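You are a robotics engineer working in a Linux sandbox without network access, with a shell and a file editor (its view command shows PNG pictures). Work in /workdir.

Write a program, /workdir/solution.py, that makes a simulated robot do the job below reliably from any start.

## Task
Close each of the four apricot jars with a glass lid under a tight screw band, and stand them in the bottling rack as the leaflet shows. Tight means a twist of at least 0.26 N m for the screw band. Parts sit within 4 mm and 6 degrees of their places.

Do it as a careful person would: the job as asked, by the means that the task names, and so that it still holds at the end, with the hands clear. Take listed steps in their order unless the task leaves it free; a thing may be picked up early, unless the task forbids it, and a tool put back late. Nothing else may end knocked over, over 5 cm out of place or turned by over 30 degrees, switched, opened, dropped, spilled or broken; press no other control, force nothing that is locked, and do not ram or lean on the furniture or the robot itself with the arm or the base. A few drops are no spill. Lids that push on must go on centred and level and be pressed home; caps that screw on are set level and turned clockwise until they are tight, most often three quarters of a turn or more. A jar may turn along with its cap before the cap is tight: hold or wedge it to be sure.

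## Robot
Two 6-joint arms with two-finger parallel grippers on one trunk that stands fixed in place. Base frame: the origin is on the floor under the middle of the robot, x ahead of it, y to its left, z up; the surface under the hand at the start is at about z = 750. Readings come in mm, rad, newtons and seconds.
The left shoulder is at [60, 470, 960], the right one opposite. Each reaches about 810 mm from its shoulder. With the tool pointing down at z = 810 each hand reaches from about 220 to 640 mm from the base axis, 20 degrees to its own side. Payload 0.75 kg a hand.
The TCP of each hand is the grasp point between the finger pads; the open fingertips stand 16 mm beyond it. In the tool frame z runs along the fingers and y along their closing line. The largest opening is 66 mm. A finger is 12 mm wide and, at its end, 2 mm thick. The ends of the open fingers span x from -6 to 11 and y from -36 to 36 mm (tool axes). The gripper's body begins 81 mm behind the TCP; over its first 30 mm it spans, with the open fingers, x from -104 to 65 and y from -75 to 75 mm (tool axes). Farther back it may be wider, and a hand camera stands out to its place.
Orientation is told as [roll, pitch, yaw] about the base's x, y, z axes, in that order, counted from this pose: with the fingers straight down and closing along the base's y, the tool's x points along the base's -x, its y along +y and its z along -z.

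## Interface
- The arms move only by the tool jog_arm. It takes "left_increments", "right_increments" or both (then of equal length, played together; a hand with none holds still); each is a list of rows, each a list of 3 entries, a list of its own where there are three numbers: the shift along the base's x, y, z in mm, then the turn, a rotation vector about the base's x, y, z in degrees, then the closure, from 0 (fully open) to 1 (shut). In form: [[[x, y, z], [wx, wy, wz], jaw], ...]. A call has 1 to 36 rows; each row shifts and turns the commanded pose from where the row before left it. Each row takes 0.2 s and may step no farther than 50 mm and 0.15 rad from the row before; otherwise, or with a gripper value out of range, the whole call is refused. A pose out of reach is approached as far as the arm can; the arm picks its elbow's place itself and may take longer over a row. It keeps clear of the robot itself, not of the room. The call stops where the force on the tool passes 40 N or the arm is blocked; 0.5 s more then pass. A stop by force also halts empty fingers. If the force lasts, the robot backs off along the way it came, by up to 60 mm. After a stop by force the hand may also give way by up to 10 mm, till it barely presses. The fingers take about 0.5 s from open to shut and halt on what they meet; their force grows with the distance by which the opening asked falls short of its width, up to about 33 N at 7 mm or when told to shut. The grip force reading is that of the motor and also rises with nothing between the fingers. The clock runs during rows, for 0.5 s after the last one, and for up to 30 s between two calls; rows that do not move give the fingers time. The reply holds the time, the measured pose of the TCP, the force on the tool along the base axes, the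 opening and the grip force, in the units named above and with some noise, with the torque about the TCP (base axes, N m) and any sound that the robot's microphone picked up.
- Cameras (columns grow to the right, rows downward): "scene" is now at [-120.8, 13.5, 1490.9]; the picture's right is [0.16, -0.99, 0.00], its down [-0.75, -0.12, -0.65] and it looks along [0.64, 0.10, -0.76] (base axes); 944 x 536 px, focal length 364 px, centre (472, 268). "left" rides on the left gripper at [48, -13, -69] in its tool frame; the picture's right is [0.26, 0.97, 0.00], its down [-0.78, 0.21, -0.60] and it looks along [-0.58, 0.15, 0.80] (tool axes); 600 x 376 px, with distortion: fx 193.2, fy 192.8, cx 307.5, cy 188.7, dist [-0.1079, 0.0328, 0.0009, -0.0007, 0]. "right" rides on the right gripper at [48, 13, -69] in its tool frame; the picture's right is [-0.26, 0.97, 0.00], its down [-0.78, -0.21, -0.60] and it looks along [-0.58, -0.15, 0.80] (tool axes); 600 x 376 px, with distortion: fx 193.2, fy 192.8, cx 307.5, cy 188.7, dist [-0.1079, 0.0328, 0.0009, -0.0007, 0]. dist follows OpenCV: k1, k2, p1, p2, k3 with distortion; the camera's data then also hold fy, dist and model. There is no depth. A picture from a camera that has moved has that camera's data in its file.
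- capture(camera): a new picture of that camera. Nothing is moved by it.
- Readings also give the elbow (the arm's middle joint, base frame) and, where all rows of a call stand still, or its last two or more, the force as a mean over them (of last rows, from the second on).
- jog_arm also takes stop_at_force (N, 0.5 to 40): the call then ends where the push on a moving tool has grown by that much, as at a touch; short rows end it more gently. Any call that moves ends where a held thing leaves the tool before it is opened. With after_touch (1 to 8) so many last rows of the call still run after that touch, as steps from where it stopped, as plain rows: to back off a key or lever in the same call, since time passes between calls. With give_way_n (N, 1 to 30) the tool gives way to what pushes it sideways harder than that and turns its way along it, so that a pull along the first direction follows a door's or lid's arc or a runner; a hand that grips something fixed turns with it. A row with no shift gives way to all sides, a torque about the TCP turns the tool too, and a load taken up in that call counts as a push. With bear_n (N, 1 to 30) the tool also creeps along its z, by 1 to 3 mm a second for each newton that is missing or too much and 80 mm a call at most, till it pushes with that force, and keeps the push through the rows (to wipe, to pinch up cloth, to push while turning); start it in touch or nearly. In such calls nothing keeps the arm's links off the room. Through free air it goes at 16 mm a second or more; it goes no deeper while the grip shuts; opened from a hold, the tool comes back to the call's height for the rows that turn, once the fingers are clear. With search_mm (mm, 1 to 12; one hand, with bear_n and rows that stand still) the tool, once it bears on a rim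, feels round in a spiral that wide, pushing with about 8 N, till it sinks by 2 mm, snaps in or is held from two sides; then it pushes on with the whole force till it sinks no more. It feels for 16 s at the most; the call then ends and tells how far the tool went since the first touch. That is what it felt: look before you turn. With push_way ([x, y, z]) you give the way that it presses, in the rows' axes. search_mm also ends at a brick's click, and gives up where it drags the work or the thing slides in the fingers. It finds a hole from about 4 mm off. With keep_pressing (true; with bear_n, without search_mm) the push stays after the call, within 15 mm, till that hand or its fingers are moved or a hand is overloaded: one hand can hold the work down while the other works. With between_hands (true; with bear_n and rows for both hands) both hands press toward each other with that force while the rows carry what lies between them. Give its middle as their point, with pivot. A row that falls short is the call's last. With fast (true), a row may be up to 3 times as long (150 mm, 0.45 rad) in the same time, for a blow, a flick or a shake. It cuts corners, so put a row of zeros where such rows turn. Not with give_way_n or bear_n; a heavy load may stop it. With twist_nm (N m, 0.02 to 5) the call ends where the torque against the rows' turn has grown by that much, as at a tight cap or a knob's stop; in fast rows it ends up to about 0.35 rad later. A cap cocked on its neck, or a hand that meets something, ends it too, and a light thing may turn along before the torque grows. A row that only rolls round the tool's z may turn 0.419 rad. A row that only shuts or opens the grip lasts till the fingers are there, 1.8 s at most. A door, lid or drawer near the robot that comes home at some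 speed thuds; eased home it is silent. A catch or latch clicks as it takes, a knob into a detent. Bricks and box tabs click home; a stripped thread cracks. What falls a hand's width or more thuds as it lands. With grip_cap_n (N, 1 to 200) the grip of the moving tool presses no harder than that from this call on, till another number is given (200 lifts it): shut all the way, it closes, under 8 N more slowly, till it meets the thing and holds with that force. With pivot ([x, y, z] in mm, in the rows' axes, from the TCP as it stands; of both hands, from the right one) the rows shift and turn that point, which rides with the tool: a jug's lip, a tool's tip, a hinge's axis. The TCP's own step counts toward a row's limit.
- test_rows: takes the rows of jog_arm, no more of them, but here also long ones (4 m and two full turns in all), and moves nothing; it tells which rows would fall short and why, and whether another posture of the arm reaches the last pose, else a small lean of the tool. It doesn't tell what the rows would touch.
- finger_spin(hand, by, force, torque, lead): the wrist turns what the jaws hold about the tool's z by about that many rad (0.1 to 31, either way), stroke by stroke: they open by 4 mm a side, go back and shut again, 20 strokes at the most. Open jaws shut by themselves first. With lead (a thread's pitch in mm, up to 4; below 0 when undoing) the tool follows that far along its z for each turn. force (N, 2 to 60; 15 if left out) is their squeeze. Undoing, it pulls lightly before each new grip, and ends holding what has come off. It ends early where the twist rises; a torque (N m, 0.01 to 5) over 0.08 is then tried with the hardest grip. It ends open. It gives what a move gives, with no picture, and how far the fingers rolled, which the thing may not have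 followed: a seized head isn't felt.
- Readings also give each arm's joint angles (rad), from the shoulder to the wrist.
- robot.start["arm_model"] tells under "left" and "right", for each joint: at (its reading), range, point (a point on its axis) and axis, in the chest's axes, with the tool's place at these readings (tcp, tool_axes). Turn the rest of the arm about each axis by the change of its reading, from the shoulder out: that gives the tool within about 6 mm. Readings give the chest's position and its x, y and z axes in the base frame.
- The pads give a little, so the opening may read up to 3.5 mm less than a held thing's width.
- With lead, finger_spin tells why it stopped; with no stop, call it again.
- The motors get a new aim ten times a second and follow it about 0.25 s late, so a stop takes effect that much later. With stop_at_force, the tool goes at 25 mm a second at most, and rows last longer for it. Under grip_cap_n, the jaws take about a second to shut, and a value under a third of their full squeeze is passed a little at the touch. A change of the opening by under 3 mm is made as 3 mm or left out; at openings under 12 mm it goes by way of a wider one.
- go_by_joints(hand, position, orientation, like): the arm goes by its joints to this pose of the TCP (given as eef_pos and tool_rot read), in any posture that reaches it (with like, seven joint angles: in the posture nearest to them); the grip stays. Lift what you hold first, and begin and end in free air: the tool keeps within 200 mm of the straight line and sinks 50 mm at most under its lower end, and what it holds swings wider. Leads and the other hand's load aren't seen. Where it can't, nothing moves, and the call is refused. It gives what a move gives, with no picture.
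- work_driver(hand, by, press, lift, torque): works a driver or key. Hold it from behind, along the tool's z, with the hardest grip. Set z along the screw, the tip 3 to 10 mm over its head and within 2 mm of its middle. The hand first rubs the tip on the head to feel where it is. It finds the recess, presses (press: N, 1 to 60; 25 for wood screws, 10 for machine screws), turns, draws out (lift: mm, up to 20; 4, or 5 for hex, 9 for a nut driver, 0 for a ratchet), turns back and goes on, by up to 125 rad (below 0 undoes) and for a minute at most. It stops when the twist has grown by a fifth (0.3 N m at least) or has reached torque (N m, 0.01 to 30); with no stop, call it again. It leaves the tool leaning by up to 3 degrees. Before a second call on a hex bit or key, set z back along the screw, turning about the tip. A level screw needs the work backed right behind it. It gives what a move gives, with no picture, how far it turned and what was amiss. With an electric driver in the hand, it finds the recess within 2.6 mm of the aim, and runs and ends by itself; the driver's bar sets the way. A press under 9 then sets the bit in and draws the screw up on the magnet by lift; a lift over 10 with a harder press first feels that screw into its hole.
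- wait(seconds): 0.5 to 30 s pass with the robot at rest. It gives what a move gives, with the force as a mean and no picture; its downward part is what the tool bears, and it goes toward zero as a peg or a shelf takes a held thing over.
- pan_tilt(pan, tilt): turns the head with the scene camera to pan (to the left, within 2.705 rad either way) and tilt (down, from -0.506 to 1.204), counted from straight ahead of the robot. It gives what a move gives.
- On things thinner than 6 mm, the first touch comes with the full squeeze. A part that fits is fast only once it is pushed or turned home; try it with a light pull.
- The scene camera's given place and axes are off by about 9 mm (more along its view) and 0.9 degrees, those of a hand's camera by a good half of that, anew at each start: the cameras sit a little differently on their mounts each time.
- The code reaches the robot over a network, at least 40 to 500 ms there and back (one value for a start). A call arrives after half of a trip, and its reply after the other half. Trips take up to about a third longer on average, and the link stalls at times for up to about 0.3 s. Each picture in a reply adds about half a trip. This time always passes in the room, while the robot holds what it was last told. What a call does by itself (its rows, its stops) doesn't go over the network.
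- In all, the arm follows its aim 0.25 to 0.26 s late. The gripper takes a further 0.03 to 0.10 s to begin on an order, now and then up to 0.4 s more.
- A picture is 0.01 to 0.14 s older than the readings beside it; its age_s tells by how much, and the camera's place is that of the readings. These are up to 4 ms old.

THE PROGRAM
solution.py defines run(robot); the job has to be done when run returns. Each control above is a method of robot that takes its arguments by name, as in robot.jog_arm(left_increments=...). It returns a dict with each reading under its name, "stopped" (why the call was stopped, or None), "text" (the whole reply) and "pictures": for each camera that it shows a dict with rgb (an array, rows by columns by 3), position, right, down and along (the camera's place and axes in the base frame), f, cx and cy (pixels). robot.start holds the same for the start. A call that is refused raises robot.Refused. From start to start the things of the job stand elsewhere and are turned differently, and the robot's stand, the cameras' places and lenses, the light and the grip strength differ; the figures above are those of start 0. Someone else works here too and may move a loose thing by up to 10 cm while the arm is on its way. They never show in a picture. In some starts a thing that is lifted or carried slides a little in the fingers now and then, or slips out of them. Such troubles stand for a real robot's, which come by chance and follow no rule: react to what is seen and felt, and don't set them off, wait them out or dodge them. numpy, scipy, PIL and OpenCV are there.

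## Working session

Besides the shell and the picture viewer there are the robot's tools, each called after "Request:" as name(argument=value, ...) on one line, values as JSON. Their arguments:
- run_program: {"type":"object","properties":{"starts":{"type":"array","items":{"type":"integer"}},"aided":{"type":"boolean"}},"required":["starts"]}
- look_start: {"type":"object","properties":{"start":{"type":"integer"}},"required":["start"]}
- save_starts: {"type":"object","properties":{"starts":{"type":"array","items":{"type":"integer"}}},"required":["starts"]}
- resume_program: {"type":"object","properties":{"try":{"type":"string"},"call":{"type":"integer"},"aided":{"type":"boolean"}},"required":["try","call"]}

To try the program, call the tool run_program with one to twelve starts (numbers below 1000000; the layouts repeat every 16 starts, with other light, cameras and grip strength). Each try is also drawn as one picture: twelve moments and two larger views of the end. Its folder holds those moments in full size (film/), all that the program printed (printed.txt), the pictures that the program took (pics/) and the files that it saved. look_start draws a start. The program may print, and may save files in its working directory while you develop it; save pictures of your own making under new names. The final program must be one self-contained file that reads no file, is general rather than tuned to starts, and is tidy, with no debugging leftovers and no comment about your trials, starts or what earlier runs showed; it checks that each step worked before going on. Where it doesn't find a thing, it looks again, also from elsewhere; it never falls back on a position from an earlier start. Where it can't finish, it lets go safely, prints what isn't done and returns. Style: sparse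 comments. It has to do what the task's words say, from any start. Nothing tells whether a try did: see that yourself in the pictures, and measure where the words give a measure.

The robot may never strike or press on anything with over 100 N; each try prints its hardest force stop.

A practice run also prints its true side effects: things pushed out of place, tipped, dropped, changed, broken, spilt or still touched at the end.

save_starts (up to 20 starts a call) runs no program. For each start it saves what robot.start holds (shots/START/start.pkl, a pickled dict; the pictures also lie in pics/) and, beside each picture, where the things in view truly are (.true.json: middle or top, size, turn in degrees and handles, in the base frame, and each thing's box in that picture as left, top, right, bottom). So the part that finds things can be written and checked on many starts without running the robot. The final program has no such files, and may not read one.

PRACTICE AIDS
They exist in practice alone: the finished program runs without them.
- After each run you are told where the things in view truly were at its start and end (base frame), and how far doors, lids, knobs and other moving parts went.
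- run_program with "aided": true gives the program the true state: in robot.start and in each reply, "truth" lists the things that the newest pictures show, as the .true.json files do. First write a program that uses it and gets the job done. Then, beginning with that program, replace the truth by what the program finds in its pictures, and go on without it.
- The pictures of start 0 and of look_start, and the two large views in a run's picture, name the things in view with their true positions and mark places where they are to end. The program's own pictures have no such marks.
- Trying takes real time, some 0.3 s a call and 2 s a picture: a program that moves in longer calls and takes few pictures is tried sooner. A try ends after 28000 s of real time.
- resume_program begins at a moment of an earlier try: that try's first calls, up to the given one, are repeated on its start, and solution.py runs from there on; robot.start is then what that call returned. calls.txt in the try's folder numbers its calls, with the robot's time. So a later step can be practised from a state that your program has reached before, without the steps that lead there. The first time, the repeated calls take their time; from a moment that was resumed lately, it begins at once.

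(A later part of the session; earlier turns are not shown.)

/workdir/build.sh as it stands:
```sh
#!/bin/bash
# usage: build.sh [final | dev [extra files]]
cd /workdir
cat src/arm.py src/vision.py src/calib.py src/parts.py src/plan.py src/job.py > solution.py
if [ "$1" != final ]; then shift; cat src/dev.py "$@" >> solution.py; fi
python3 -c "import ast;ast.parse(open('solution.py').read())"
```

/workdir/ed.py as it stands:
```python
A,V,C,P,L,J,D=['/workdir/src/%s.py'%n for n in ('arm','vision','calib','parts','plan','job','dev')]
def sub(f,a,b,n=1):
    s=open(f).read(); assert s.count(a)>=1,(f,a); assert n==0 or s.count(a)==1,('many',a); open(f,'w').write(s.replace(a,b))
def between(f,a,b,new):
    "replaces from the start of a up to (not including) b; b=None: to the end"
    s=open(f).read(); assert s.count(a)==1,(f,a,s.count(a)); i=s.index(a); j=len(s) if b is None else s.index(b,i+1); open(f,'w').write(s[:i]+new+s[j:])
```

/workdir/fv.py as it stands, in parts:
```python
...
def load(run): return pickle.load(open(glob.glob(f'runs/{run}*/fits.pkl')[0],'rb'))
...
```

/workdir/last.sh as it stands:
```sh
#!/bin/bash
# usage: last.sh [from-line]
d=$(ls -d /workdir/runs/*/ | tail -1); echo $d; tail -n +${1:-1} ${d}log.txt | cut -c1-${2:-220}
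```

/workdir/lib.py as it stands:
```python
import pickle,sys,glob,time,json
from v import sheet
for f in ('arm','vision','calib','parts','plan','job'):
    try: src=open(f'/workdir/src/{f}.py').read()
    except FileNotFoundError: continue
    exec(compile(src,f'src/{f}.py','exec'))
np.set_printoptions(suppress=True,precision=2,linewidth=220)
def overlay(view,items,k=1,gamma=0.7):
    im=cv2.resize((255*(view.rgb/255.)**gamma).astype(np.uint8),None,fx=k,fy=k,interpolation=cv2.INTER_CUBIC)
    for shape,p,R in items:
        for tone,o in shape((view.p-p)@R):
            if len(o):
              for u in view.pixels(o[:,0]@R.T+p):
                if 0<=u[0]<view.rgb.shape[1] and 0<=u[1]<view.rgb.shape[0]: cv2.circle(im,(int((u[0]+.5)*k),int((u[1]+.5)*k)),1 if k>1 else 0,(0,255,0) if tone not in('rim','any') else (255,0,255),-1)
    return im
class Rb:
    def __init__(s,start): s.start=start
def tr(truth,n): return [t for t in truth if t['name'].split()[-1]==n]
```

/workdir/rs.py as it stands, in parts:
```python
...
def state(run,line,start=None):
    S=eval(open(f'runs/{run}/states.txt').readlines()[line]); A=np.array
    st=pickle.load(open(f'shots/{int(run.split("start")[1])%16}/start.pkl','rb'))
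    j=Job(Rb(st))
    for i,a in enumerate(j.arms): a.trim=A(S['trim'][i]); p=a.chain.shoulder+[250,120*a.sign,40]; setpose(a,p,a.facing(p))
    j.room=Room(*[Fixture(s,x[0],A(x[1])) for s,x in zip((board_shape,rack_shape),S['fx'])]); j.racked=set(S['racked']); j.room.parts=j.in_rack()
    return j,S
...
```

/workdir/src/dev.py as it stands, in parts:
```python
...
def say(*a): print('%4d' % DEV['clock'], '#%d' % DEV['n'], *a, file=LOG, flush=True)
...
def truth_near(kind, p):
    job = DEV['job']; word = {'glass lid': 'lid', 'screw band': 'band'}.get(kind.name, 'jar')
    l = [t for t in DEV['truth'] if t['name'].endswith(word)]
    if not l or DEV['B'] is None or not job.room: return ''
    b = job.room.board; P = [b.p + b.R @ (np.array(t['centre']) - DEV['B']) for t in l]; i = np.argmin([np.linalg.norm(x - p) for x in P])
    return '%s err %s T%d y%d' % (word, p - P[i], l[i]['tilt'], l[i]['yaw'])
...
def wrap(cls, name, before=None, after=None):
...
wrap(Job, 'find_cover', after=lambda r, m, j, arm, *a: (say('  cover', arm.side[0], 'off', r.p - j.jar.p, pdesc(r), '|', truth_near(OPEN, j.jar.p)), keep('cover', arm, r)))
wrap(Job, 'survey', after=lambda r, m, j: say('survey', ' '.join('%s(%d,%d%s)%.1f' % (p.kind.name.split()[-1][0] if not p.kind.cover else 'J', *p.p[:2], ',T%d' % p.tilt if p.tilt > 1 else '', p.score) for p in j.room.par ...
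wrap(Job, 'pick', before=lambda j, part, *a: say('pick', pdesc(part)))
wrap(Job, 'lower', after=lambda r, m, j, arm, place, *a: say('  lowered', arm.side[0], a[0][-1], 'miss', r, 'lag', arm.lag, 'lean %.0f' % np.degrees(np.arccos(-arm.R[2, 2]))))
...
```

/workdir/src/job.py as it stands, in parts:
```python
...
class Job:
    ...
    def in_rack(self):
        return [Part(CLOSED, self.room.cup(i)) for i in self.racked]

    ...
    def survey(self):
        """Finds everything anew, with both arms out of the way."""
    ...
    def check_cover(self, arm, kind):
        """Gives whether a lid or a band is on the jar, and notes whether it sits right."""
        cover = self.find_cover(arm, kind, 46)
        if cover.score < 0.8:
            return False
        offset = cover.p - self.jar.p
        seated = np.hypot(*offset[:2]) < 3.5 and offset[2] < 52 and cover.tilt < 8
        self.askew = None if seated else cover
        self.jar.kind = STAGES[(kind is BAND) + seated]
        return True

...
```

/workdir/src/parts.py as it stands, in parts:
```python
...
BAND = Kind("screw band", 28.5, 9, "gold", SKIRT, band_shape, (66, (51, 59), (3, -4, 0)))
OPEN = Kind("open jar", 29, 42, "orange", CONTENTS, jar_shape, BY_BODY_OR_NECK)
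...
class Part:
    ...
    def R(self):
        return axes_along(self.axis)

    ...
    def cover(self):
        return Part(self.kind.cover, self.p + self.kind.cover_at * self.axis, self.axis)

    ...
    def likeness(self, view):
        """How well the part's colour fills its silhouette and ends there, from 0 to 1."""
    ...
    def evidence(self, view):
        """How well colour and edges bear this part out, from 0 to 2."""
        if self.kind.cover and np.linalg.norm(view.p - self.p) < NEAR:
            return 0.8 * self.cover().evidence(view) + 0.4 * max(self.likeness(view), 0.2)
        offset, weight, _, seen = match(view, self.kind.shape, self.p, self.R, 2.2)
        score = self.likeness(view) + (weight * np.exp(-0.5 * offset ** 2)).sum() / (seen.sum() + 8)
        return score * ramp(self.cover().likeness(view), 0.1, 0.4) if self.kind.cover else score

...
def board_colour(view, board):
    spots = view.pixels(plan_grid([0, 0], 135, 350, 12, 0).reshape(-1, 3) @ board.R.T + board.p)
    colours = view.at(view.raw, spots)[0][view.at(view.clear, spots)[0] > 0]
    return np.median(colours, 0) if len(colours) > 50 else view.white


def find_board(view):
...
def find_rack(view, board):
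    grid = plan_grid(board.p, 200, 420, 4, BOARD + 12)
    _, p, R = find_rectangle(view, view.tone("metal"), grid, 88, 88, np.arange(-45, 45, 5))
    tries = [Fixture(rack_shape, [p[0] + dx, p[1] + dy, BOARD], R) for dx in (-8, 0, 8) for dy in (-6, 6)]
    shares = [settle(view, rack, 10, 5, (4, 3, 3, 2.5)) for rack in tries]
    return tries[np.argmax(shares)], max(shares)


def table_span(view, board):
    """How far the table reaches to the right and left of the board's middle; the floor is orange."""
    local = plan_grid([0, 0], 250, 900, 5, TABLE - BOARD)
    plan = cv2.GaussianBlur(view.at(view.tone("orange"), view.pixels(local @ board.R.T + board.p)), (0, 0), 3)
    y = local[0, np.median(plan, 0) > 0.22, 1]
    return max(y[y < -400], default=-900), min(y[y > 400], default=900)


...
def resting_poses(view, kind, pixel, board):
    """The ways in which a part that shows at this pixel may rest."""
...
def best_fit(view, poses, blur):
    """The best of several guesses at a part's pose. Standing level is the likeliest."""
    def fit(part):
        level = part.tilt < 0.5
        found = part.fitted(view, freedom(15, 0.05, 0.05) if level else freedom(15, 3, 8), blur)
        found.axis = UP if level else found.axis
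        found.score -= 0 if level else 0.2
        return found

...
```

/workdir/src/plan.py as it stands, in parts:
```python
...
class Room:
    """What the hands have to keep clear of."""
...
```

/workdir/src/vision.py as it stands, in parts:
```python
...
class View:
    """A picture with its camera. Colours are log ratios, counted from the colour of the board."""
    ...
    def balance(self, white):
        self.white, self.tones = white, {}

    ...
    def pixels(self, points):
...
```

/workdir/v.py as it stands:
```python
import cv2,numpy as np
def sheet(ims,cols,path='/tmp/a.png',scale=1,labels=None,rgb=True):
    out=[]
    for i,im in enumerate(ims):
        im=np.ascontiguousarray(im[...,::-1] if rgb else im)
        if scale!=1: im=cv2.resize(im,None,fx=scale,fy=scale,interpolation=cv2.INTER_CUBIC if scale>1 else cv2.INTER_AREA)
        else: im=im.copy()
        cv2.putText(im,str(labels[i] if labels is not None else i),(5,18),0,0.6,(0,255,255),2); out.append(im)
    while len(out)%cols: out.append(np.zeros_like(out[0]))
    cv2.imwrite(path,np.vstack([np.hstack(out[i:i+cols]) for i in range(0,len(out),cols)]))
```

```bash
cd /workdir; ./last.sh 1 190; cat /tmp/tplan.txt
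```

```text
/workdir/runs/047_start48/
 210 #162 survey J(319,2)0.0 j(492,304)1.3 j(449,-222,T65)1.2 j(422,107)1.2 b(686,-204,T23)1.5 b(668,-329)1.7 b(582,272)1.5 l(440,185)1.7 l(501,-311)1.7 l(521,138)1.6
 218 #167   cover r off [ 2.7  1.8 49.7] screw band [322.3   4.4 841.7] T12 s1.17 band err [2.4 0.8 3.7] T0 y-157 | jar err [-0.4 -1.   0. ] T0 y93
 225 #171   closed in r miss [-0.9  0.2 -0.4] lag [1.  0.6 0.1] lean 77
 227 #172   grip r 57.0 [320.7  -0.2 803.8]
 231 #176   cover l off [-5.3 -0.3 47.1] screw band [317.    4.1 839.2] T2 s1.60 band err [-1.   0.5  1.2] T0 y-157 | jar err [4.4 0.8 0. ] T0 y93
 237 #179   closed in l miss [-1.1  0.8 -0.5] lag [ 0.2 -0.3 -0.5] lean 0
 239 #181   closed in l miss [-0.5 -1.1  1. ] lag [ 0.6  0.6 -1.3] lean 0
 241 #182   grip l 56.0 [316.7   3.3 848.1]
 243 #183   roll -73.0 to 99 lag -0.8 [317.1   3.1 847.6] Tz 0.08 band err [ 0.   0.5 -5. ] T0 y130 jar err [-1.   0.5  0. ] T0 y93
 249 #186   grip l 55.0 [316.7   3.2 848. ]
 252 #187   roll -73.2 to 98 lag -0.7 [316.7   3.3 847.5] Tz 0.06 band err [ 0.  -0.5 -5. ] T0 y57 jar err [ 0.  -0.5  0. ] T0 y93
 257 #190   grip l 55.4 [316.    3.2 848. ]
 260 #191   roll -73.3 to 98 lag -0.7 [316.4   3.3 847.7] Tz 0.06 band err [ 0.  -0.5 -4. ] T0 y-16 jar err [ 0.  -0.5 -1. ] T0 y93
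 266 #194   grip l 55.7 [316.2   4.  847.5]
 268 #195   roll -72.9 to 99 lag -0.8 [317.2   3.5 847. ] Tz 0.07 band err [ 0.  -0.5 -3. ] T1 y-89 jar err [ 0.  -0.5 -1. ] T1 y93
 274 #198   grip l 54.7 [316.1   2.7 847.3]
 276 #199   roll -73.4 to 98 lag -0.6 [316.5   2.9 847. ] Tz 0.06 band err [ 0.   0.5 -3. ] T0 y-163 jar err [-1.   0.5 -1. ] T0 y93
 282 #202   grip l 56.0 [316.3   2.9 846.9]
 284 #203   roll -73.2 to 98 lag -0.7 [316.2   3.3 846.6] Tz 0.02 band err [ 1.  -0.5 -2. ] T1 y124 jar err [ 0.  -0.5 -1. ] T1 y93
 290 #206   grip l 54.4 [316.3   3.3 846.9]
 292 #207   roll -73.4 to 98 lag -0.5 [316.5   3.6 846.7] Tz 0.03 band err [ 1.  -0.5 -1. ] T1 y51 jar err [ 0.  -0.5 -1. ] T1 y93
 298 #210   grip l 56.0 [315.5   4.  848. ]
 300 #211    reply jog_arm stopped in row 8 (left hand): the torque grew by the amount asked; the commanded pose is n []
 300 #211   roll -51.6 to 120 lag 0.0 [317.7   5.8 848.4] Tz -0.33 band err [ 0.  -0.5 -1. ] T0 y14 jar err [ 0.  -0.5 -1. ] T0 y93
 302 #212   roll 0.1 to 120 lag -3.2 [317.6   5.7 848.3] Tz 0.25 band err [ 1.  -0.5 -1. ] T0 y14 jar err [ 0.  -0.5 -1. ] T0 y93
 303 #213   roll -0.6 to 119 lag -4.0 [317.7   5.4 847.3] Tz 0.55 band err [ 0.  -0.5  0. ] T0 y14 jar err [ 0.  -0.5  0. ] T0 y93
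 309 #218   cover l off [-0.4  0.5 40.8] screw band [316.6   4.6 832.8] T5 s1.68 band err [-0.4  0.   0.8] T0 y14 | jar err [ 0.  -0.5  0. ] T0 y93
 319 #224 survey J(316,4)0.0 j(492,304)1.3 j(449,-222,T65)1.2 j(422,107)1.2 b(681,-203,T23)1.5 b(668,-329)1.7 b(582,272)1.5 l(440,185)1.7 l(501,-311)1.7 l(520,138)1.6
 319 #224 pick closed jar [316.6   4.6 792. ] T0 s0.00 jar err [-0.4  0.   0. ] T0 y93
 323 #227   inspect r closed jar [317.4   4.2 792. ] T0 s1.44 jar err [ 0.4 -0.4  0. ] T0 y93 change 0.9
 326 #229   inspect r closed jar [317.6   4.3 792. ] T0 s1.51 jar err [ 0.6 -0.3  0. ] T0 y93 change 0.2
 330 #232   closed in r miss [0.3 2.  1.8] lag [-0.5 -0.8 -0.1] lean 16
 332 #233   grip r 54.4 [317.4   4.9 841.7]
 333 #235   hold r w54.4 [14.9 -0.3 45.9] [-16.1  -0. ] closed jar [315.2   3.1 824.8] T0 s1.36 jar err [-0.7 -0.4  0.8] T1 y93
 339 #240   hold r w54.4 [14.9 -0.5 46. ] [-16.1  -0. ] closed jar [ 552.8 -103.   863. ] T0 s1.17 jar err [-1.5 -1.3  2. ] T1 y69
 339 #240   rack share 0.53 [-0.9  0.2  0. ]
 345 #244   lowered r 16 miss [-0.6 -0.2 -0.5] lag [0.6 0.9 2.5] lean 16
 347 #245   lowered r -1 miss [ 0.7 -0.1  3.3] lag [ 0.   1.  -0.2] lean 16
 350 #248   cover r off [ 1.5  0.3 38.6] screw band [ 553.7 -102.1  846.6] T1 s1.54 band err [ 1.4 -0.4 -1.4] T0 y-10 | jar err [-0.1 -0.7  0. ] T0 y69
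 354 #251 survey J(552,-102)0.0 j(492,304)1.3 j(449,-222,T65)1.2 j(422,107)1.2 b(681,-203,T23)1.5 b(668,-329)1.7 b(582,272)1.5 l(440,185)1.7 l(501,-311)1.7 l(520,138)1.6
 354 #251 pick open jar [492.5 304.1 804. ] T0 s1.31 jar err [-0.6 -0.  -0. ] T0 y-167
 362 #254   inspect l open jar [492.8 304.3 804. ] T0 s0.90 jar err [-0.3  0.2  0. ] T0 y-167 change 0.4
 364 #256   inspect l open jar [492.4 304.1 804. ] T0 s0.87 jar err [-0.7  0.1  0. ] T0 y-167 change 0.4
 372 #260   closed in l miss [-0.3 -0.9 -1.4] lag [-0.7  0.  -0. ] lean 0
 373 #261   grip l 56.6 [491.8 303.4 817.6]
 374 #263   hold l w56.6 [ 1.2  0.7 10.6] [-0.   0.1] open jar [489.8 305.6 839.3] T1 s0.85 jar err [-1.3 -0.4  3.3] T1 y-167
 381 #269   hold l w56.6 [ 0.8  1.  11.8] [-0.1  0.1] open jar [319.4   0.  846. ] T0 s0.88 jar err [ 0.4 -0.6  2. ] T0 y149
 386 #272   lowered l -2 miss [ 1.  -0.9  4.2] lag [ 0.1  0.6 -2.8] lean 0
 389 #275   inspect l open jar [321.7  -1.5 792. ] T0 s1.02 jar err [ 0.8 -1.1  0. ] T0 y149 change 2.3
 393 #278 survey J(552,-102)0.0 j(321,-1)1.0 j(449,-222,T65)1.2 j(422,107)1.2 b(686,-204,T23)1.5 b(668,-329)1.7 b(582,271)1.5 l(440,185)1.7 l(501,-311)1.7 l(520,138)1.6
 393 #278 pick glass lid [521.  138.5 772. ] T0 s1.62 lid err [-1.6 -0.7 -0. ] T0 y156
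 400 #282   inspect l glass lid [522.4 138.5 772. ] T0 s1.74 lid err [-0.2 -0.7 -0. ] T0 y156 change 1.4
 403 #284   inspect l glass lid [522.5 138.8 772. ] T0 s1.63 lid err [-0.1 -0.4 -0. ] T0 y156 change 0.3
 407 #287   closed in l miss [ 0.   0.2 -1.1] lag [-0.6  0.1 -1. ] lean 0
 408 #288   grip l 32.0 [522.1 139.3 790.3]
 410 #290   hold l w32.0 [-0.3  0.7 18.4] [-0.1  0. ] glass lid [523.6 139.8 806.1] T0 s1.56 lid err [ 0.  -0.4  0.1] T0 y156
 416 #295   hold l w32.0 [-0.4  0.9 18.3] [-0.1  0. ] glass lid [332.5 -17.8 898.9] T20 s1.52 lid err [ 1.5 -1.4 -0.1] T20 y138
 416 #295   inspect l open jar [321.4  -0.9 792. ] T0 s0.97 jar err [ 0.5 -0.5  0. ] T0 y149 change 0.6
 423 #299   lowered l -1 miss [-0.3 -0.8  1.1] lag [-0.3  0.1 -2.3] lean 0
 426 #302   cover l off [ 0.  -0.7 46.2] glass lid [321.4  -1.6 838.2] T2 s1.72 lid err [ 0.5 -1.2  0.2] T0 y137 | jar err [ 0.5 -0.5  0. ] T0 y149
 426 #302 TypeError('list indices must be integers or slices, not numpy.bool') [('run', 1726), ('run', 1647), ('work', 1635), ('step', 1591), ('put_on', 1462), ('check_cover', 1476)]
 426 #302 end
0 t26  | (320,0 l0.3) r1.9/p40 r0.0/p0 l0.0/p0 r0.3/p15 | (320,0 l0.3) l0.0/p0 r0.0/p0 l0.0/p0 l1.5/p40 | (320,0 l0.3) r0.0/p0 l0.1/p0 r0.3/p16 r0.0/p0 | (320,0 l0.3) l0.0/p0 l0.0/p0 r1.5/p47T19 r0.3/p15
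1 t20  | (320,0 l0.3) r4.1/p56 r0.0/p0 r0.1/p0 r1.1/p31 | (320,0 l0.3) l0.0/p0 l0.0/p0 l0.1/p7 l1.5/p40 | (320,0 l0.3) r0.0/p0 r0.3/p16 l0.0/p0 r0.3/p15 | (320,0 l0.3) l0.5/p23 l0.0/p0 r0.7/p24 l0.5/p23
2 t22  | (320,80 r0.5) l1.4/p31 l0.0/p0 r0.3/p16 l0.4/p15 | (320,80 r0.5) l0.0/p0 l0.0/p0 r0.3/p16 l0.1/p8 | (320,80 r0.5) l0.1/p7 l0.3/p0 l0.0/p0 l0.0/p0 | (320,0 l0.3) r0.4/p16 r0.3/p16 l0.4/p16T18 l0.0/p0
3 t20  | (320,0 l0.3) l0.0/p0 l0.0/p0 r0.0/p0 l0.7/p23 | (320,0 l0.3) r0.1/p8 r0.0/p0 l0.0/p0 l0.3/p15 | (320,0 l0.3) l0.3/p15 l0.0/p0 l0.0/p0 l0.2/p8 | (320,0 l0.3) r1.1/p32 r0.7/p24 r0.0/p0 l0.0/p0
4 t23  | (320,0 l0.3) l0.0/p0 l0.0/p0 r0.0/p0 l1.5/p40 | (320,0 l0.3) l0.0/p0 l0.0/p0 r0.0/p0 l0.5/p23 | (320,0 l0.3) r1.8/p40 r0.6/p24 l0.1/p0 l0.4/p15 | (320,0 l0.3) r4.2/p72T73 r0.6/p24 l0.1/p7 l0.1/p8
5 t18  | (320,0 l0.3) l0.0/p0 l0.0/p0 l0.0/p0 r1.1/p31 | (320,0 l0.3) r0.0/p0 l0.1/p7 r0.0/p0 l1.5/p40 | (320,0 l0.3) r0.0/p0 r0.5/p24 r0.0/p0 r0.3/p15 | (320,0 l0.3) l0.5/p23 r2.9/p48 l0.1/p7 l0.5/p23
6 t21  | (320,-20 r0.3) l0.0/p0 r0.0/p0 r2.3/p47T20 r0.1/p0 | (320,0 l0.3) l0.2/p7 r0.0/p0 r0.0/p0 r0.4/p15 | (320,0 l0.3) r0.3/p8 l0.5/p23 l0.1/p7 r0.0/p0 | (320,0 l0.3) r0.3/p8 l0.6/p23 l0.2/p7 r0.0/p0
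7 t19  | (320,0 l0.3) r1.3/p32 l0.0/p0 l0.0/p0 r0.3/p15 | (320,0 l0.3) r0.3/p16 r0.0/p0 r0.0/p0 l1.5/p40 | (320,0 l0.3) l0.0/p0 l0.2/p7 l0.0/p0 r0.0/p0 | (320,0 l0.3) l0.0/p0 r0.6/p32T30 r0.1/p8 r0.3/p15
8 t20  | (320,0 l0.3) r0.0/p0 l0.0/p0 r0.0/p0 r0.6/p23 | (320,0 l0.3) l0.0/p0 r0.0/p0 l0.0/p0 l0.9/p31 | (320,0 l0.3) r0.0/p0 r0.7/p24 l0.0/p0 r0.1/p8 | (320,0 l0.3) l0.1/p0 l0.6/p23 r1.2/p39T24 l0.3/p8
9 t24  | (320,0 l0.3) l3.4/p47 l0.0/p0 l0.0/p0 r1.0/p31 | (320,0 l0.3) r0.0/p0 l0.0/p0 r0.0/p0 l0.5/p15 | (320,0 l0.3) l0.0/p0 r0.0/p0 l0.0/p0 r0.3/p15 | (320,0 l0.3) l0.3/p15 r0.5/p24 r0.1/p8 l0.1/p0
10 t23  | (320,-20 l0.3) l1.8/p39 l0.1/p0 l0.0/p0 l0.7/p23 | (320,0 l0.3) l0.0/p0 r0.0/p0 l0.0/p0 l0.3/p15 | (320,0 l0.3) r0.0/p0 l0.0/p0 r0.4/p8 l0.2/p8 | (320,0 l0.3) r0.3/p16 l0.6/p32T33 r2.3/p48 l0.0/p0
11 t22  | (320,100 r0.2) l0.0/p0 l0.0/p0 l0.3/p15 l0.7/p23 | (320,0 l0.3) r0.0/p0 r0.0/p0 l0.0/p0 l0.3/p15 | (320,0 l0.3) l0.1/p7 r0.1/p8 r0.0/p0 l0.2/p8 | (320,0 l0.3) r1.2/p32 l0.8/p32T40 l0.0/p0 l0.0/p0
12 t18  | (320,0 l0.3) r1.8/p40 l0.0/p0 r0.0/p0 r0.3/p15 | (320,0 l0.3) r0.0/p0 l0.0/p0 r0.1/p8 l1.5/p40 | (320,0 l0.3) l0.0/p0 r0.4/p16 l0.0/p0 r0.0/p0 | (320,0 l0.3) l0.3/p15 r0.6/p24 l0.4/p16T19 r0.3/p15
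13 t25  | (320,0 l0.3) r0.0/p0 l0.0/p0 l0.0/p0 r1.0/p31 | (320,0 l0.3) r0.0/p0 l0.0/p0 l0.0/p0 l0.5/p15 | (320,0 l0.3) l0.0/p0 r0.0/p0 r0.4/p16 r0.3/p15 | (320,0 l0.3) l1.9/p72T90 r1.5/p32 r0.7/p24 l0.1/p0
14 t22  | (320,0 l0.3) r2.0/p48 r0.0/p0 r0.0/p0 r1.1/p31 | (320,0 l0.3) l0.0/p0 l0.0/p0 l0.0/p0 l1.5/p40 | (320,0 l0.3) r0.0/p0 r0.1/p8 r0.0/p0 r0.3/p15 | (320,0 l0.3) l0.1/p7 l0.7/p32T37 l0.1/p7 l0.5/p23
15 t19  | (320,0 l0.3) l0.0/p0 l0.0/p0 l0.0/p0 r1.0/p31 | (320,0 l0.3) l0.1/p7 l0.0/p0 r0.0/p0 l0.5/p15 | (320,0 l0.3) r0.2/p8 r0.0/p0 r0.0/p0 r0.3/p15 | (320,0 l0.3) r0.3/p16 r0.7/p32T38 l0.0/p0 l0.1/p0
```

```bash
cd /workdir; python3 - <<'EOF'
from ed import *
sub(J,"STAGES[(kind is BAND) + seated]","STAGES[(kind is BAND) + int(seated)]")
EOF
cat rs.py; cat fv.py; ls runs/047_start48/pics | head -8; cat tf.py | head -40
```

```text
from fv import *
def state(run,line,start=None):
    S=eval(open(f'runs/{run}/states.txt').readlines()[line]); A=np.array
    st=pickle.load(open(f'shots/{int(run.split("start")[1])%16}/start.pkl','rb'))
    j=Job(Rb(st))
    for i,a in enumerate(j.arms): a.trim=A(S['trim'][i]); p=a.chain.shoulder+[250,120*a.sign,40]; setpose(a,p,a.facing(p))
    j.room=Room(*[Fixture(s,x[0],A(x[1])) for s,x in zip((board_shape,rack_shape),S['fx'])]); j.racked=set(S['racked']); j.room.parts=j.in_rack()
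    return j,S
def setpose(a,p,R,w=66): a.q=a.posture(p,R); a.p,a.R=a.pose(a.q); a.width=w
from lib import *
KINDS={k.name:k for k in (LID,BAND,OPEN,LIDDED,BANDED,CLOSED)}
def load(run): return pickle.load(open(glob.glob(f'runs/{run}*/fits.pkl')[0],'rb'))
def view_of(f):
    v=View(f['pic']); v.p,v.R=f['p'],f['R']; v.balance(f['white']); v.clear=np.unpackbits(f['clear'])[:v.clear.size].reshape(v.clear.shape); return v
def part_of(f): return Part(KINDS[f['kind']],f['pp'],f['axis'])
def show(f,part=None,tone=None):
    v=view_of(f); part=part or part_of(f)
    if tone: v.rgb=np.repeat((255*v.tone(tone)).astype(np.uint8)[...,None],3,2)
    im=overlay(v,[(part.kind.shape,part.p,part.R)]); im[v.clear==0]=im[v.clear==0]*0.7+np.array([0,0,60]); return im
if __name__=='__main__':
    F=load(sys.argv[1]); ns=list(map(int,sys.argv[2:])); S=[f for f in F if f['n'] in ns]
    sheet([show(f) for f in S],2 if len(S)<5 else 3,labels=['%d %s'%(f['n'],f['tag']) for f in S])
187_left.json
187_left.png
188_left.json
188_left.png
189_right.json
189_right.png
193_scene.json
193_scene.png
from lib import *
ims=[]
FING=np.array([(6,0,16),(6,2,16),(-6,0,16),(-6,2,16),(14,0,-40),(14,18,-25),(16,34,-45),(16,40,-70),(-16,0,-70),(16,0,-70)],float)
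for s in (37,38,39):
    arms,views,fx,B,truth=pickle.load(open(f'/tmp/cal{s}.pkl','rb'))
    for a in arms:
        v=[v for v in views if v.arm is a][0]
        im=cv2.cvtColor((np.clip((a.plain+2.6)/3,0,1)*255).astype(np.uint8),cv2.COLOR_GRAY2RGB); im=cv2.resize(im,None,fx=1.5,fy=1.5)
        v.p,v.R=twisted(*a.mount,a.trim[12:])
        for sg in (-1,1):
            P=(FING+[0,33,0])*[1,sg,1]
            for i,u in enumerate(v.pixels(P)):
                c=tuple(int(x) for x in (u+.5)*1.5); cv2.circle(im,c,2,(255,0,0),-1)
                if i>3: cv2.putText(im,str(i),c,0,0.5,(255,255,0),1)
        ims.append(im)
sheet(ims,2)
```

```bash
cd /workdir; cat > sv.py <<'EOF'
from rs import *
def pic(path):
    d=json.load(open(path[:-4]+'.json')); d['rgb']=cv2.imread(path)[...,::-1].copy(); return d
def scene(run,k=0,line=0):
    j,S=state(run,line); f=sorted(glob.glob(f'runs/{run}/pics/*_scene.png'))[k]
    v=View(pic(f)); v.p,v.R=map(np.array,S['eye']); v.balance(board_colour(v,j.room.board)); return j,v
if __name__=='__main__':
    j,v=scene('047_start48',1)
    px=v.pixels(np.array([437.,-219,804])); ims=[]
    P=resting_poses(v,OPEN,px,j.room.board)
    for p in P:
        f=best_fit(v,[p],8); print('%.2f'%p.likeness(v),f.p,'T%.0f'%f.tilt,'%.2f like %.2f'%(f.score,f.likeness(v)))
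        x,y=(px*5).astype(int); ims.append(overlay(v,[(OPEN.shape,f.p,f.R)],5)[y-150:y+150,x-150:x+150])
    sheet(ims[:8],4)
EOF
python3 sv.py
```

```text
0.72 [ 434.97 -219.71  804.  ] T0 1.15 like 0.70
0.63 [ 444.38 -228.08  791.12] T95 0.68 like 0.58
0.71 [ 445.54 -218.94  790.59] T86 0.91 like 0.67
0.57 [ 448.19 -216.63  791.1 ] T88 0.53 like 0.55
0.47 [ 448.08 -232.14  790.82] T85 0.45 like 0.48
0.46 [ 452.86 -223.35  791.23] T87 0.39 like 0.47
0.50 [ 439.91 -223.32  790.46] T96 0.45 like 0.50
0.65 [ 440.53 -220.83  790.46] T99 0.69 like 0.64
0.72 [ 449.92 -222.86  789.39] T66 1.22 like 0.82
0.58 [ 445.32 -213.62  790.9 ] T93 0.56 like 0.57
0.47 [ 445.2  -229.09  791.04] T98 0.39 like 0.47
0.46 [ 443.42 -233.27  791.05] T90 0.30 like 0.40
0.49 [ 444.26 -228.96  791.15] T85 0.42 like 0.49
```

View /tmp/a.png

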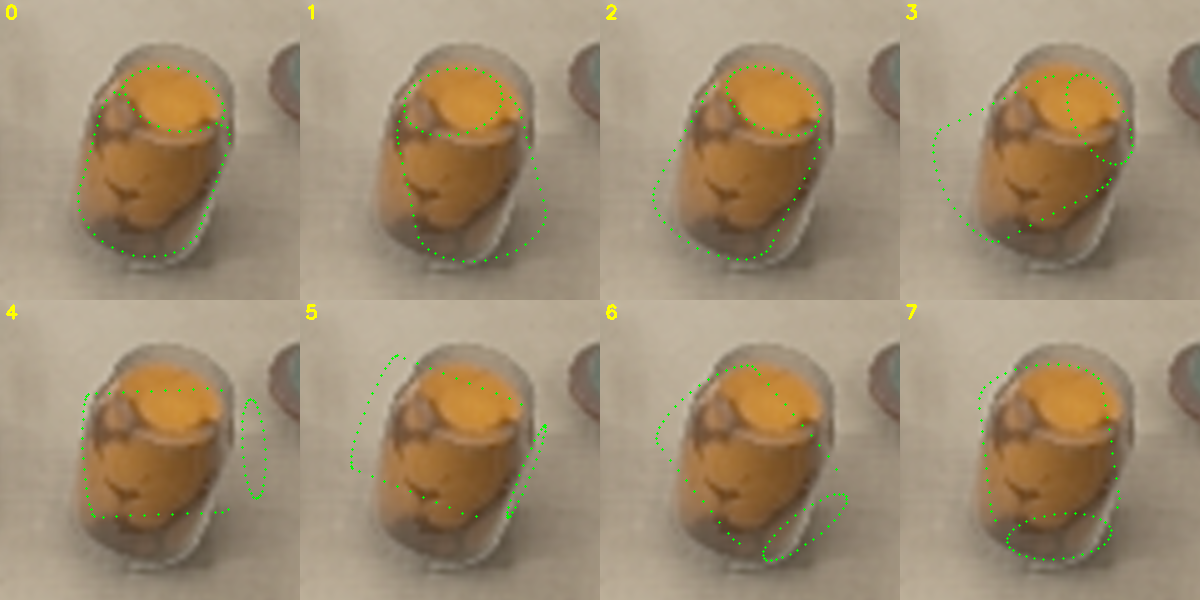

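```bash
cd /workdir; python3 - <<'EOF'
from ed import *
sub(P,"found.score -= 0 if level else 0.2\n","found.score -= 0 if level else 0.2 + 0.008 * abs(found.tilt - part.tilt)\n")
EOF
cat > tsv.py <<'EOF'
from lib import *
for s in map(int,sys.argv[1:]):
    d=pickle.load(open(f'shots/{s}/start.pkl','rb')); T=json.load(open(f'shots/{s}/pics/000_scene.true.json')); T=T['things'] if isinstance(T,dict) else T
    j=Job(Rb(d)); v=View(d['pictures']['scene']); board,_=find_board(v); rack,_=find_rack(v,board)
    j.room=Room(board,rack); j.room.span=table_span(v,board); j.park=lambda a:0; j.scene_view=lambda: v; j.survey()
    B=np.array(tr(T,'board')[0]['centre'])+[0,0,6.]; out=''
    for p in j.room.parts:
        l=tr(T,p.kind.name.split()[-1]); E=[np.linalg.norm(board.p+board.R@(t['centre']-B)-p.p) for t in l]
        if not l: out+=' ?'+p.kind.name; continue
        t=l[np.argmin(E)]
        if min(E)>8 or abs(t['tilt']-p.tilt)>10 or t['tilt']>50: out+=' [%s e%.0f T%.0f/%d s%.2f]'%(p.kind.name,min(E),p.tilt,t['tilt'],p.score)
    print(s,len(j.room.parts),'of',sum(len(tr(T,n)) for n in('jar','lid','band')),out)
EOF
python3 tsv.py $(seq 0 35)
```

```text
0 12 of 12 
1 11 of 12  [open jar e66 T0/0 s1.15] [open jar e60 T0/0 s1.12] [screw band e77 T0/0 s1.36] [screw band e78 T0/0 s1.38] [screw band e81 T0/0 s1.49] [glass lid e71 T0/0 s1.64] [glass lid e69 T0/0 s1.59] [glass lid e77 T0/0 s1.60] [glass lid e91 T0/0 s1.32] [open jar e70 T0/0 s0.87] [screw band e85 T0/0 s0.83]
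2 12 of 12 
3 8 of 12  [screw band e231 T0/0 s1.02] [open jar e441 T0/0 s0.89] [screw band e272 T0/0 s0.83] [screw band e290 T0/0 s0.97] [screw band e326 T0/0 s1.09] [glass lid e320 T0/0 s0.60] [glass lid e420 T0/0 s0.74] [glass lid e109 T0/0 s0.87]
4 11 of 12  [open jar e14 T0/73 s1.02]
5 12 of 12  [screw band e299 T0/0 s0.90] [screw band e334 T0/0 s0.87]
6 12 of 12 
7 11 of 12  [glass lid e14 T0/30 s1.17] [open jar e13 T0/0 s0.80] [screw band e14 T0/0 s0.66]
8 12 of 12 
9 10 of 12  [glass lid e224 T0/0 s0.63]
10 10 of 12  [open jar e251 T0/0 s1.17] [screw band e267 T0/0 s1.01] [glass lid e326 T0/0 s1.51] [open jar e290 T99/0 s0.71] [screw band e209 T0/0 s0.92] [screw band e151 T0/0 s0.85] [screw band e207 T0/0 s0.90] [glass lid e144 T0/33 s0.61] [glass lid e278 T0/0 s0.65] [glass lid e179 T0/0 s0.64]
11 9 of 12  [open jar e261 T0/0 s1.24] [open jar e180 T0/0 s1.33] [screw band e169 T0/0 s1.62] [screw band e276 T0/0 s0.91] [screw band e228 T0/0 s0.89] [screw band e330 T0/0 s0.80] [glass lid e132 T0/0 s0.68] [glass lid e158 T0/0 s0.61] [glass lid e153 T0/0 s0.67]
12 11 of 12 
13 12 of 12  [open jar e4 T86/90 s0.94] [screw band e8 T0/0 s0.65] [glass lid e210 T0/0 s0.72]
14 12 of 12 
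15 10 of 12  [open jar e25 T0/0 s0.64]
16 12 of 12 
17 11 of 12  [open jar e10 T0/0 s0.69]
18 12 of 12  [open jar e10 T0/0 s0.75] [screw band e13 T0/0 s0.85] [glass lid e13 T0/0 s0.90]
19 8 of 12  [glass lid e245 T0/0 s1.58] [open jar e256 T87/0 s0.61] [screw band e308 T0/0 s0.87] [screw band e235 T0/0 s0.87] [screw band e287 T0/0 s0.61] [screw band e319 T0/0 s0.82] [glass lid e422 T0/0 s0.83] [glass lid e403 T0/0 s0.66]Traceback (most recent call last):
  File "/workdir/tsv.py", line 6, in <module>
    B=np.array(tr(T,'board')[0]['centre'])+[0,0,6.]; out=''
               ~~~~~~~~~~~~~^^^
IndexError: list index out of range
```

```bash
cd /workdir; cat ts.py; ls runs | awk -F_ '{print $1}' | uniq -c | awk '$1>3'; cat lay.py | head -20
```

```text
from lib import *
from lay import things
def scene(s):
    if s<0: return View(pickle.load(open(f'runs/017_start{-s}/cal.pkl','rb'))['scene']),things(-s)
    D=pickle.load(open(f'shots/{s}/start.pkl','rb')); return View(D['pictures']['scene']),things(s)
if __name__=='__main__':
  ims=[]
  for s in map(int,sys.argv[1:]):
    v,T=scene(s); t=time.time(); board,sh=find_board(v); rack,sr=find_rack(v,board); B=np.array(tr(T,'board')[0]['centre'])+[0,0,6.]
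    out='%2d t%.1f board %s %.1f %.2f rack %s %.1f %.2f'%(s,time.time()-t,(board.p-B)[:2].round(),np.degrees(turn_of(board.R))[2],sh,((rack.p-board.p)@board.R)[:2].round(),np.degrees(turn_of(rack.R@board.R.T))[2],sr)
    e=board.p-B; board.p,board.R=B,LEVEL; rack.p,rack.R=B-[15,0,0],LEVEL; v.p=v.p-e; sight(v,[board,rack],9,1,(8,6,4,3,2.5),3)
    grid=plan_grid([B[0]-20,B[1]],300,600,4,BOARD); span=table_span(v,board); keep_to_table(v,board,span); cl=find_cloth(v,grid); out='%2d %d %d c%d'%(s,*span,len(cl)); items=[]; t=time.time()
    for k in KINDS.values():
        F=find_parts(v,k,board,grid,5); out+=' | '+k.name
        for f in F:
            items.append((k.shape,f.p,f.R)); tt=min(tr(T,k.name),key=lambda t:np.linalg.norm(t['centre']-f.p)); d=np.linalg.norm(tt['centre']-f.p)
            out+=' %.1f:%s%s'%(f.score,'%d'%d if d<4.5 or d>40 else str((f.p-tt['centre']).round().astype(int)),'' if abs(f.tilt-tt['tilt'])<1 else '(T%d/%d)'%(f.tilt,tt['tilt']))
    print(out)
    ims.append(overlay(v,items,2)[250:750,380:1580])
  sheet(ims[:8],2,scale=0.8)
      8 017
      4 032
      4 042
import json,numpy as np
def things(s):
    th={}
    for k in (s%16,s%16+16):
      for c in ['scene','left','right']:
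        for t in json.load(open(f'shots/{k}/pics/000_{c}.true.json'))['things']:
            if not any(u['name']==t['name'] and np.linalg.norm(np.array(u['centre'])-t['centre'])<30 for u in th.values()): th[len(th)]=t
    return list(th.values())
if __name__=='__main__':
  for s in range(16):
    T=things(s); B=[t for t in T if 'board' in t['name']][0]['centre']; out='%2d B(%d,%d) '%(s,B[0],B[1])
    for n in ('jar','lid','band'):
        l=[t for t in T if t['name'].endswith(n)]
        out+=' %s%d:'%(n,len(l))+','.join('%d%s'%(np.hypot(t['centre'][0]-60,abs(t['centre'][1])-470),'T%d'%t['tilt'] if t.get('tilt',0)>2 else '') for t in l)
    P=np.array([t['centre'][:2] for t in T if t['name'].split()[-1] in('jar','lid','band')]); D=np.linalg.norm(P[:,None]-P,axis=2)+np.eye(len(P))*999
    print(out,' mind %d'%D.min(),' toSt %d'%np.linalg.norm(P-[320,0],axis=1).min())
```

```bash
cd /workdir; python3 - <<'EOF'
from ed import *
between(D,"wrap(Job, 'survey'","wrap(Job, 'pick'","""def on_survey(r, m, j):
    def one(p):
        t = truth_near(p.kind, p.p); e = [float(x) for x in t[t.find('[') + 1:t.find(']')].split()] if t else [0]; tt = int(t.split(' T')[-1].split()[0]) if t else p.tilt
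        return '%s(%d,%d%s)%.1f%s' % (p.kind.name.split()[-1][0] if not p.kind.cover else 'J', *p.p[:2], ',T%d' % p.tilt if p.tilt > 1 else '', p.score, '<BAD e%d T%d>' % (np.linalg.norm(e), tt) if np.linalg.norm(e) > 10 or abs(tt - p.tilt) > 12 else '')
    say('survey', ' '.join(map(one, j.room.parts)), 'DOUBT' * j.doubt, 'racked', ['%.2f/%.2f' % (p.evidence(DEV['scene']), p.cover().likeness(DEV['scene'])) for p in j.in_rack() if DEV['scene'].clear.fill(1) is None])
wrap(Job, 'survey', after=on_survey)
wrap(Job, 'scene_view', after=lambda r, m, j: DEV.update(scene=r))
""")
EOF
cat > sm.sh <<'EOF'
#!/bin/bash
# usage: sm.sh RUNPREFIX : anomalies of each try
for d in /workdir/runs/$1*/; do echo "== $(basename $d) $(tail -1 $d/log.txt) $(cat $d/printed.txt | cut -c1-150)"; grep -a "!!\|reply\|Error\|NO LINE\|review" $d/log.txt | grep -av "torque grew" | cut -c1-${2:-150} | head -${3:-14}; done
EOF
chmod +x sm.sh; ./build.sh dev
```

```text
(no output)
```

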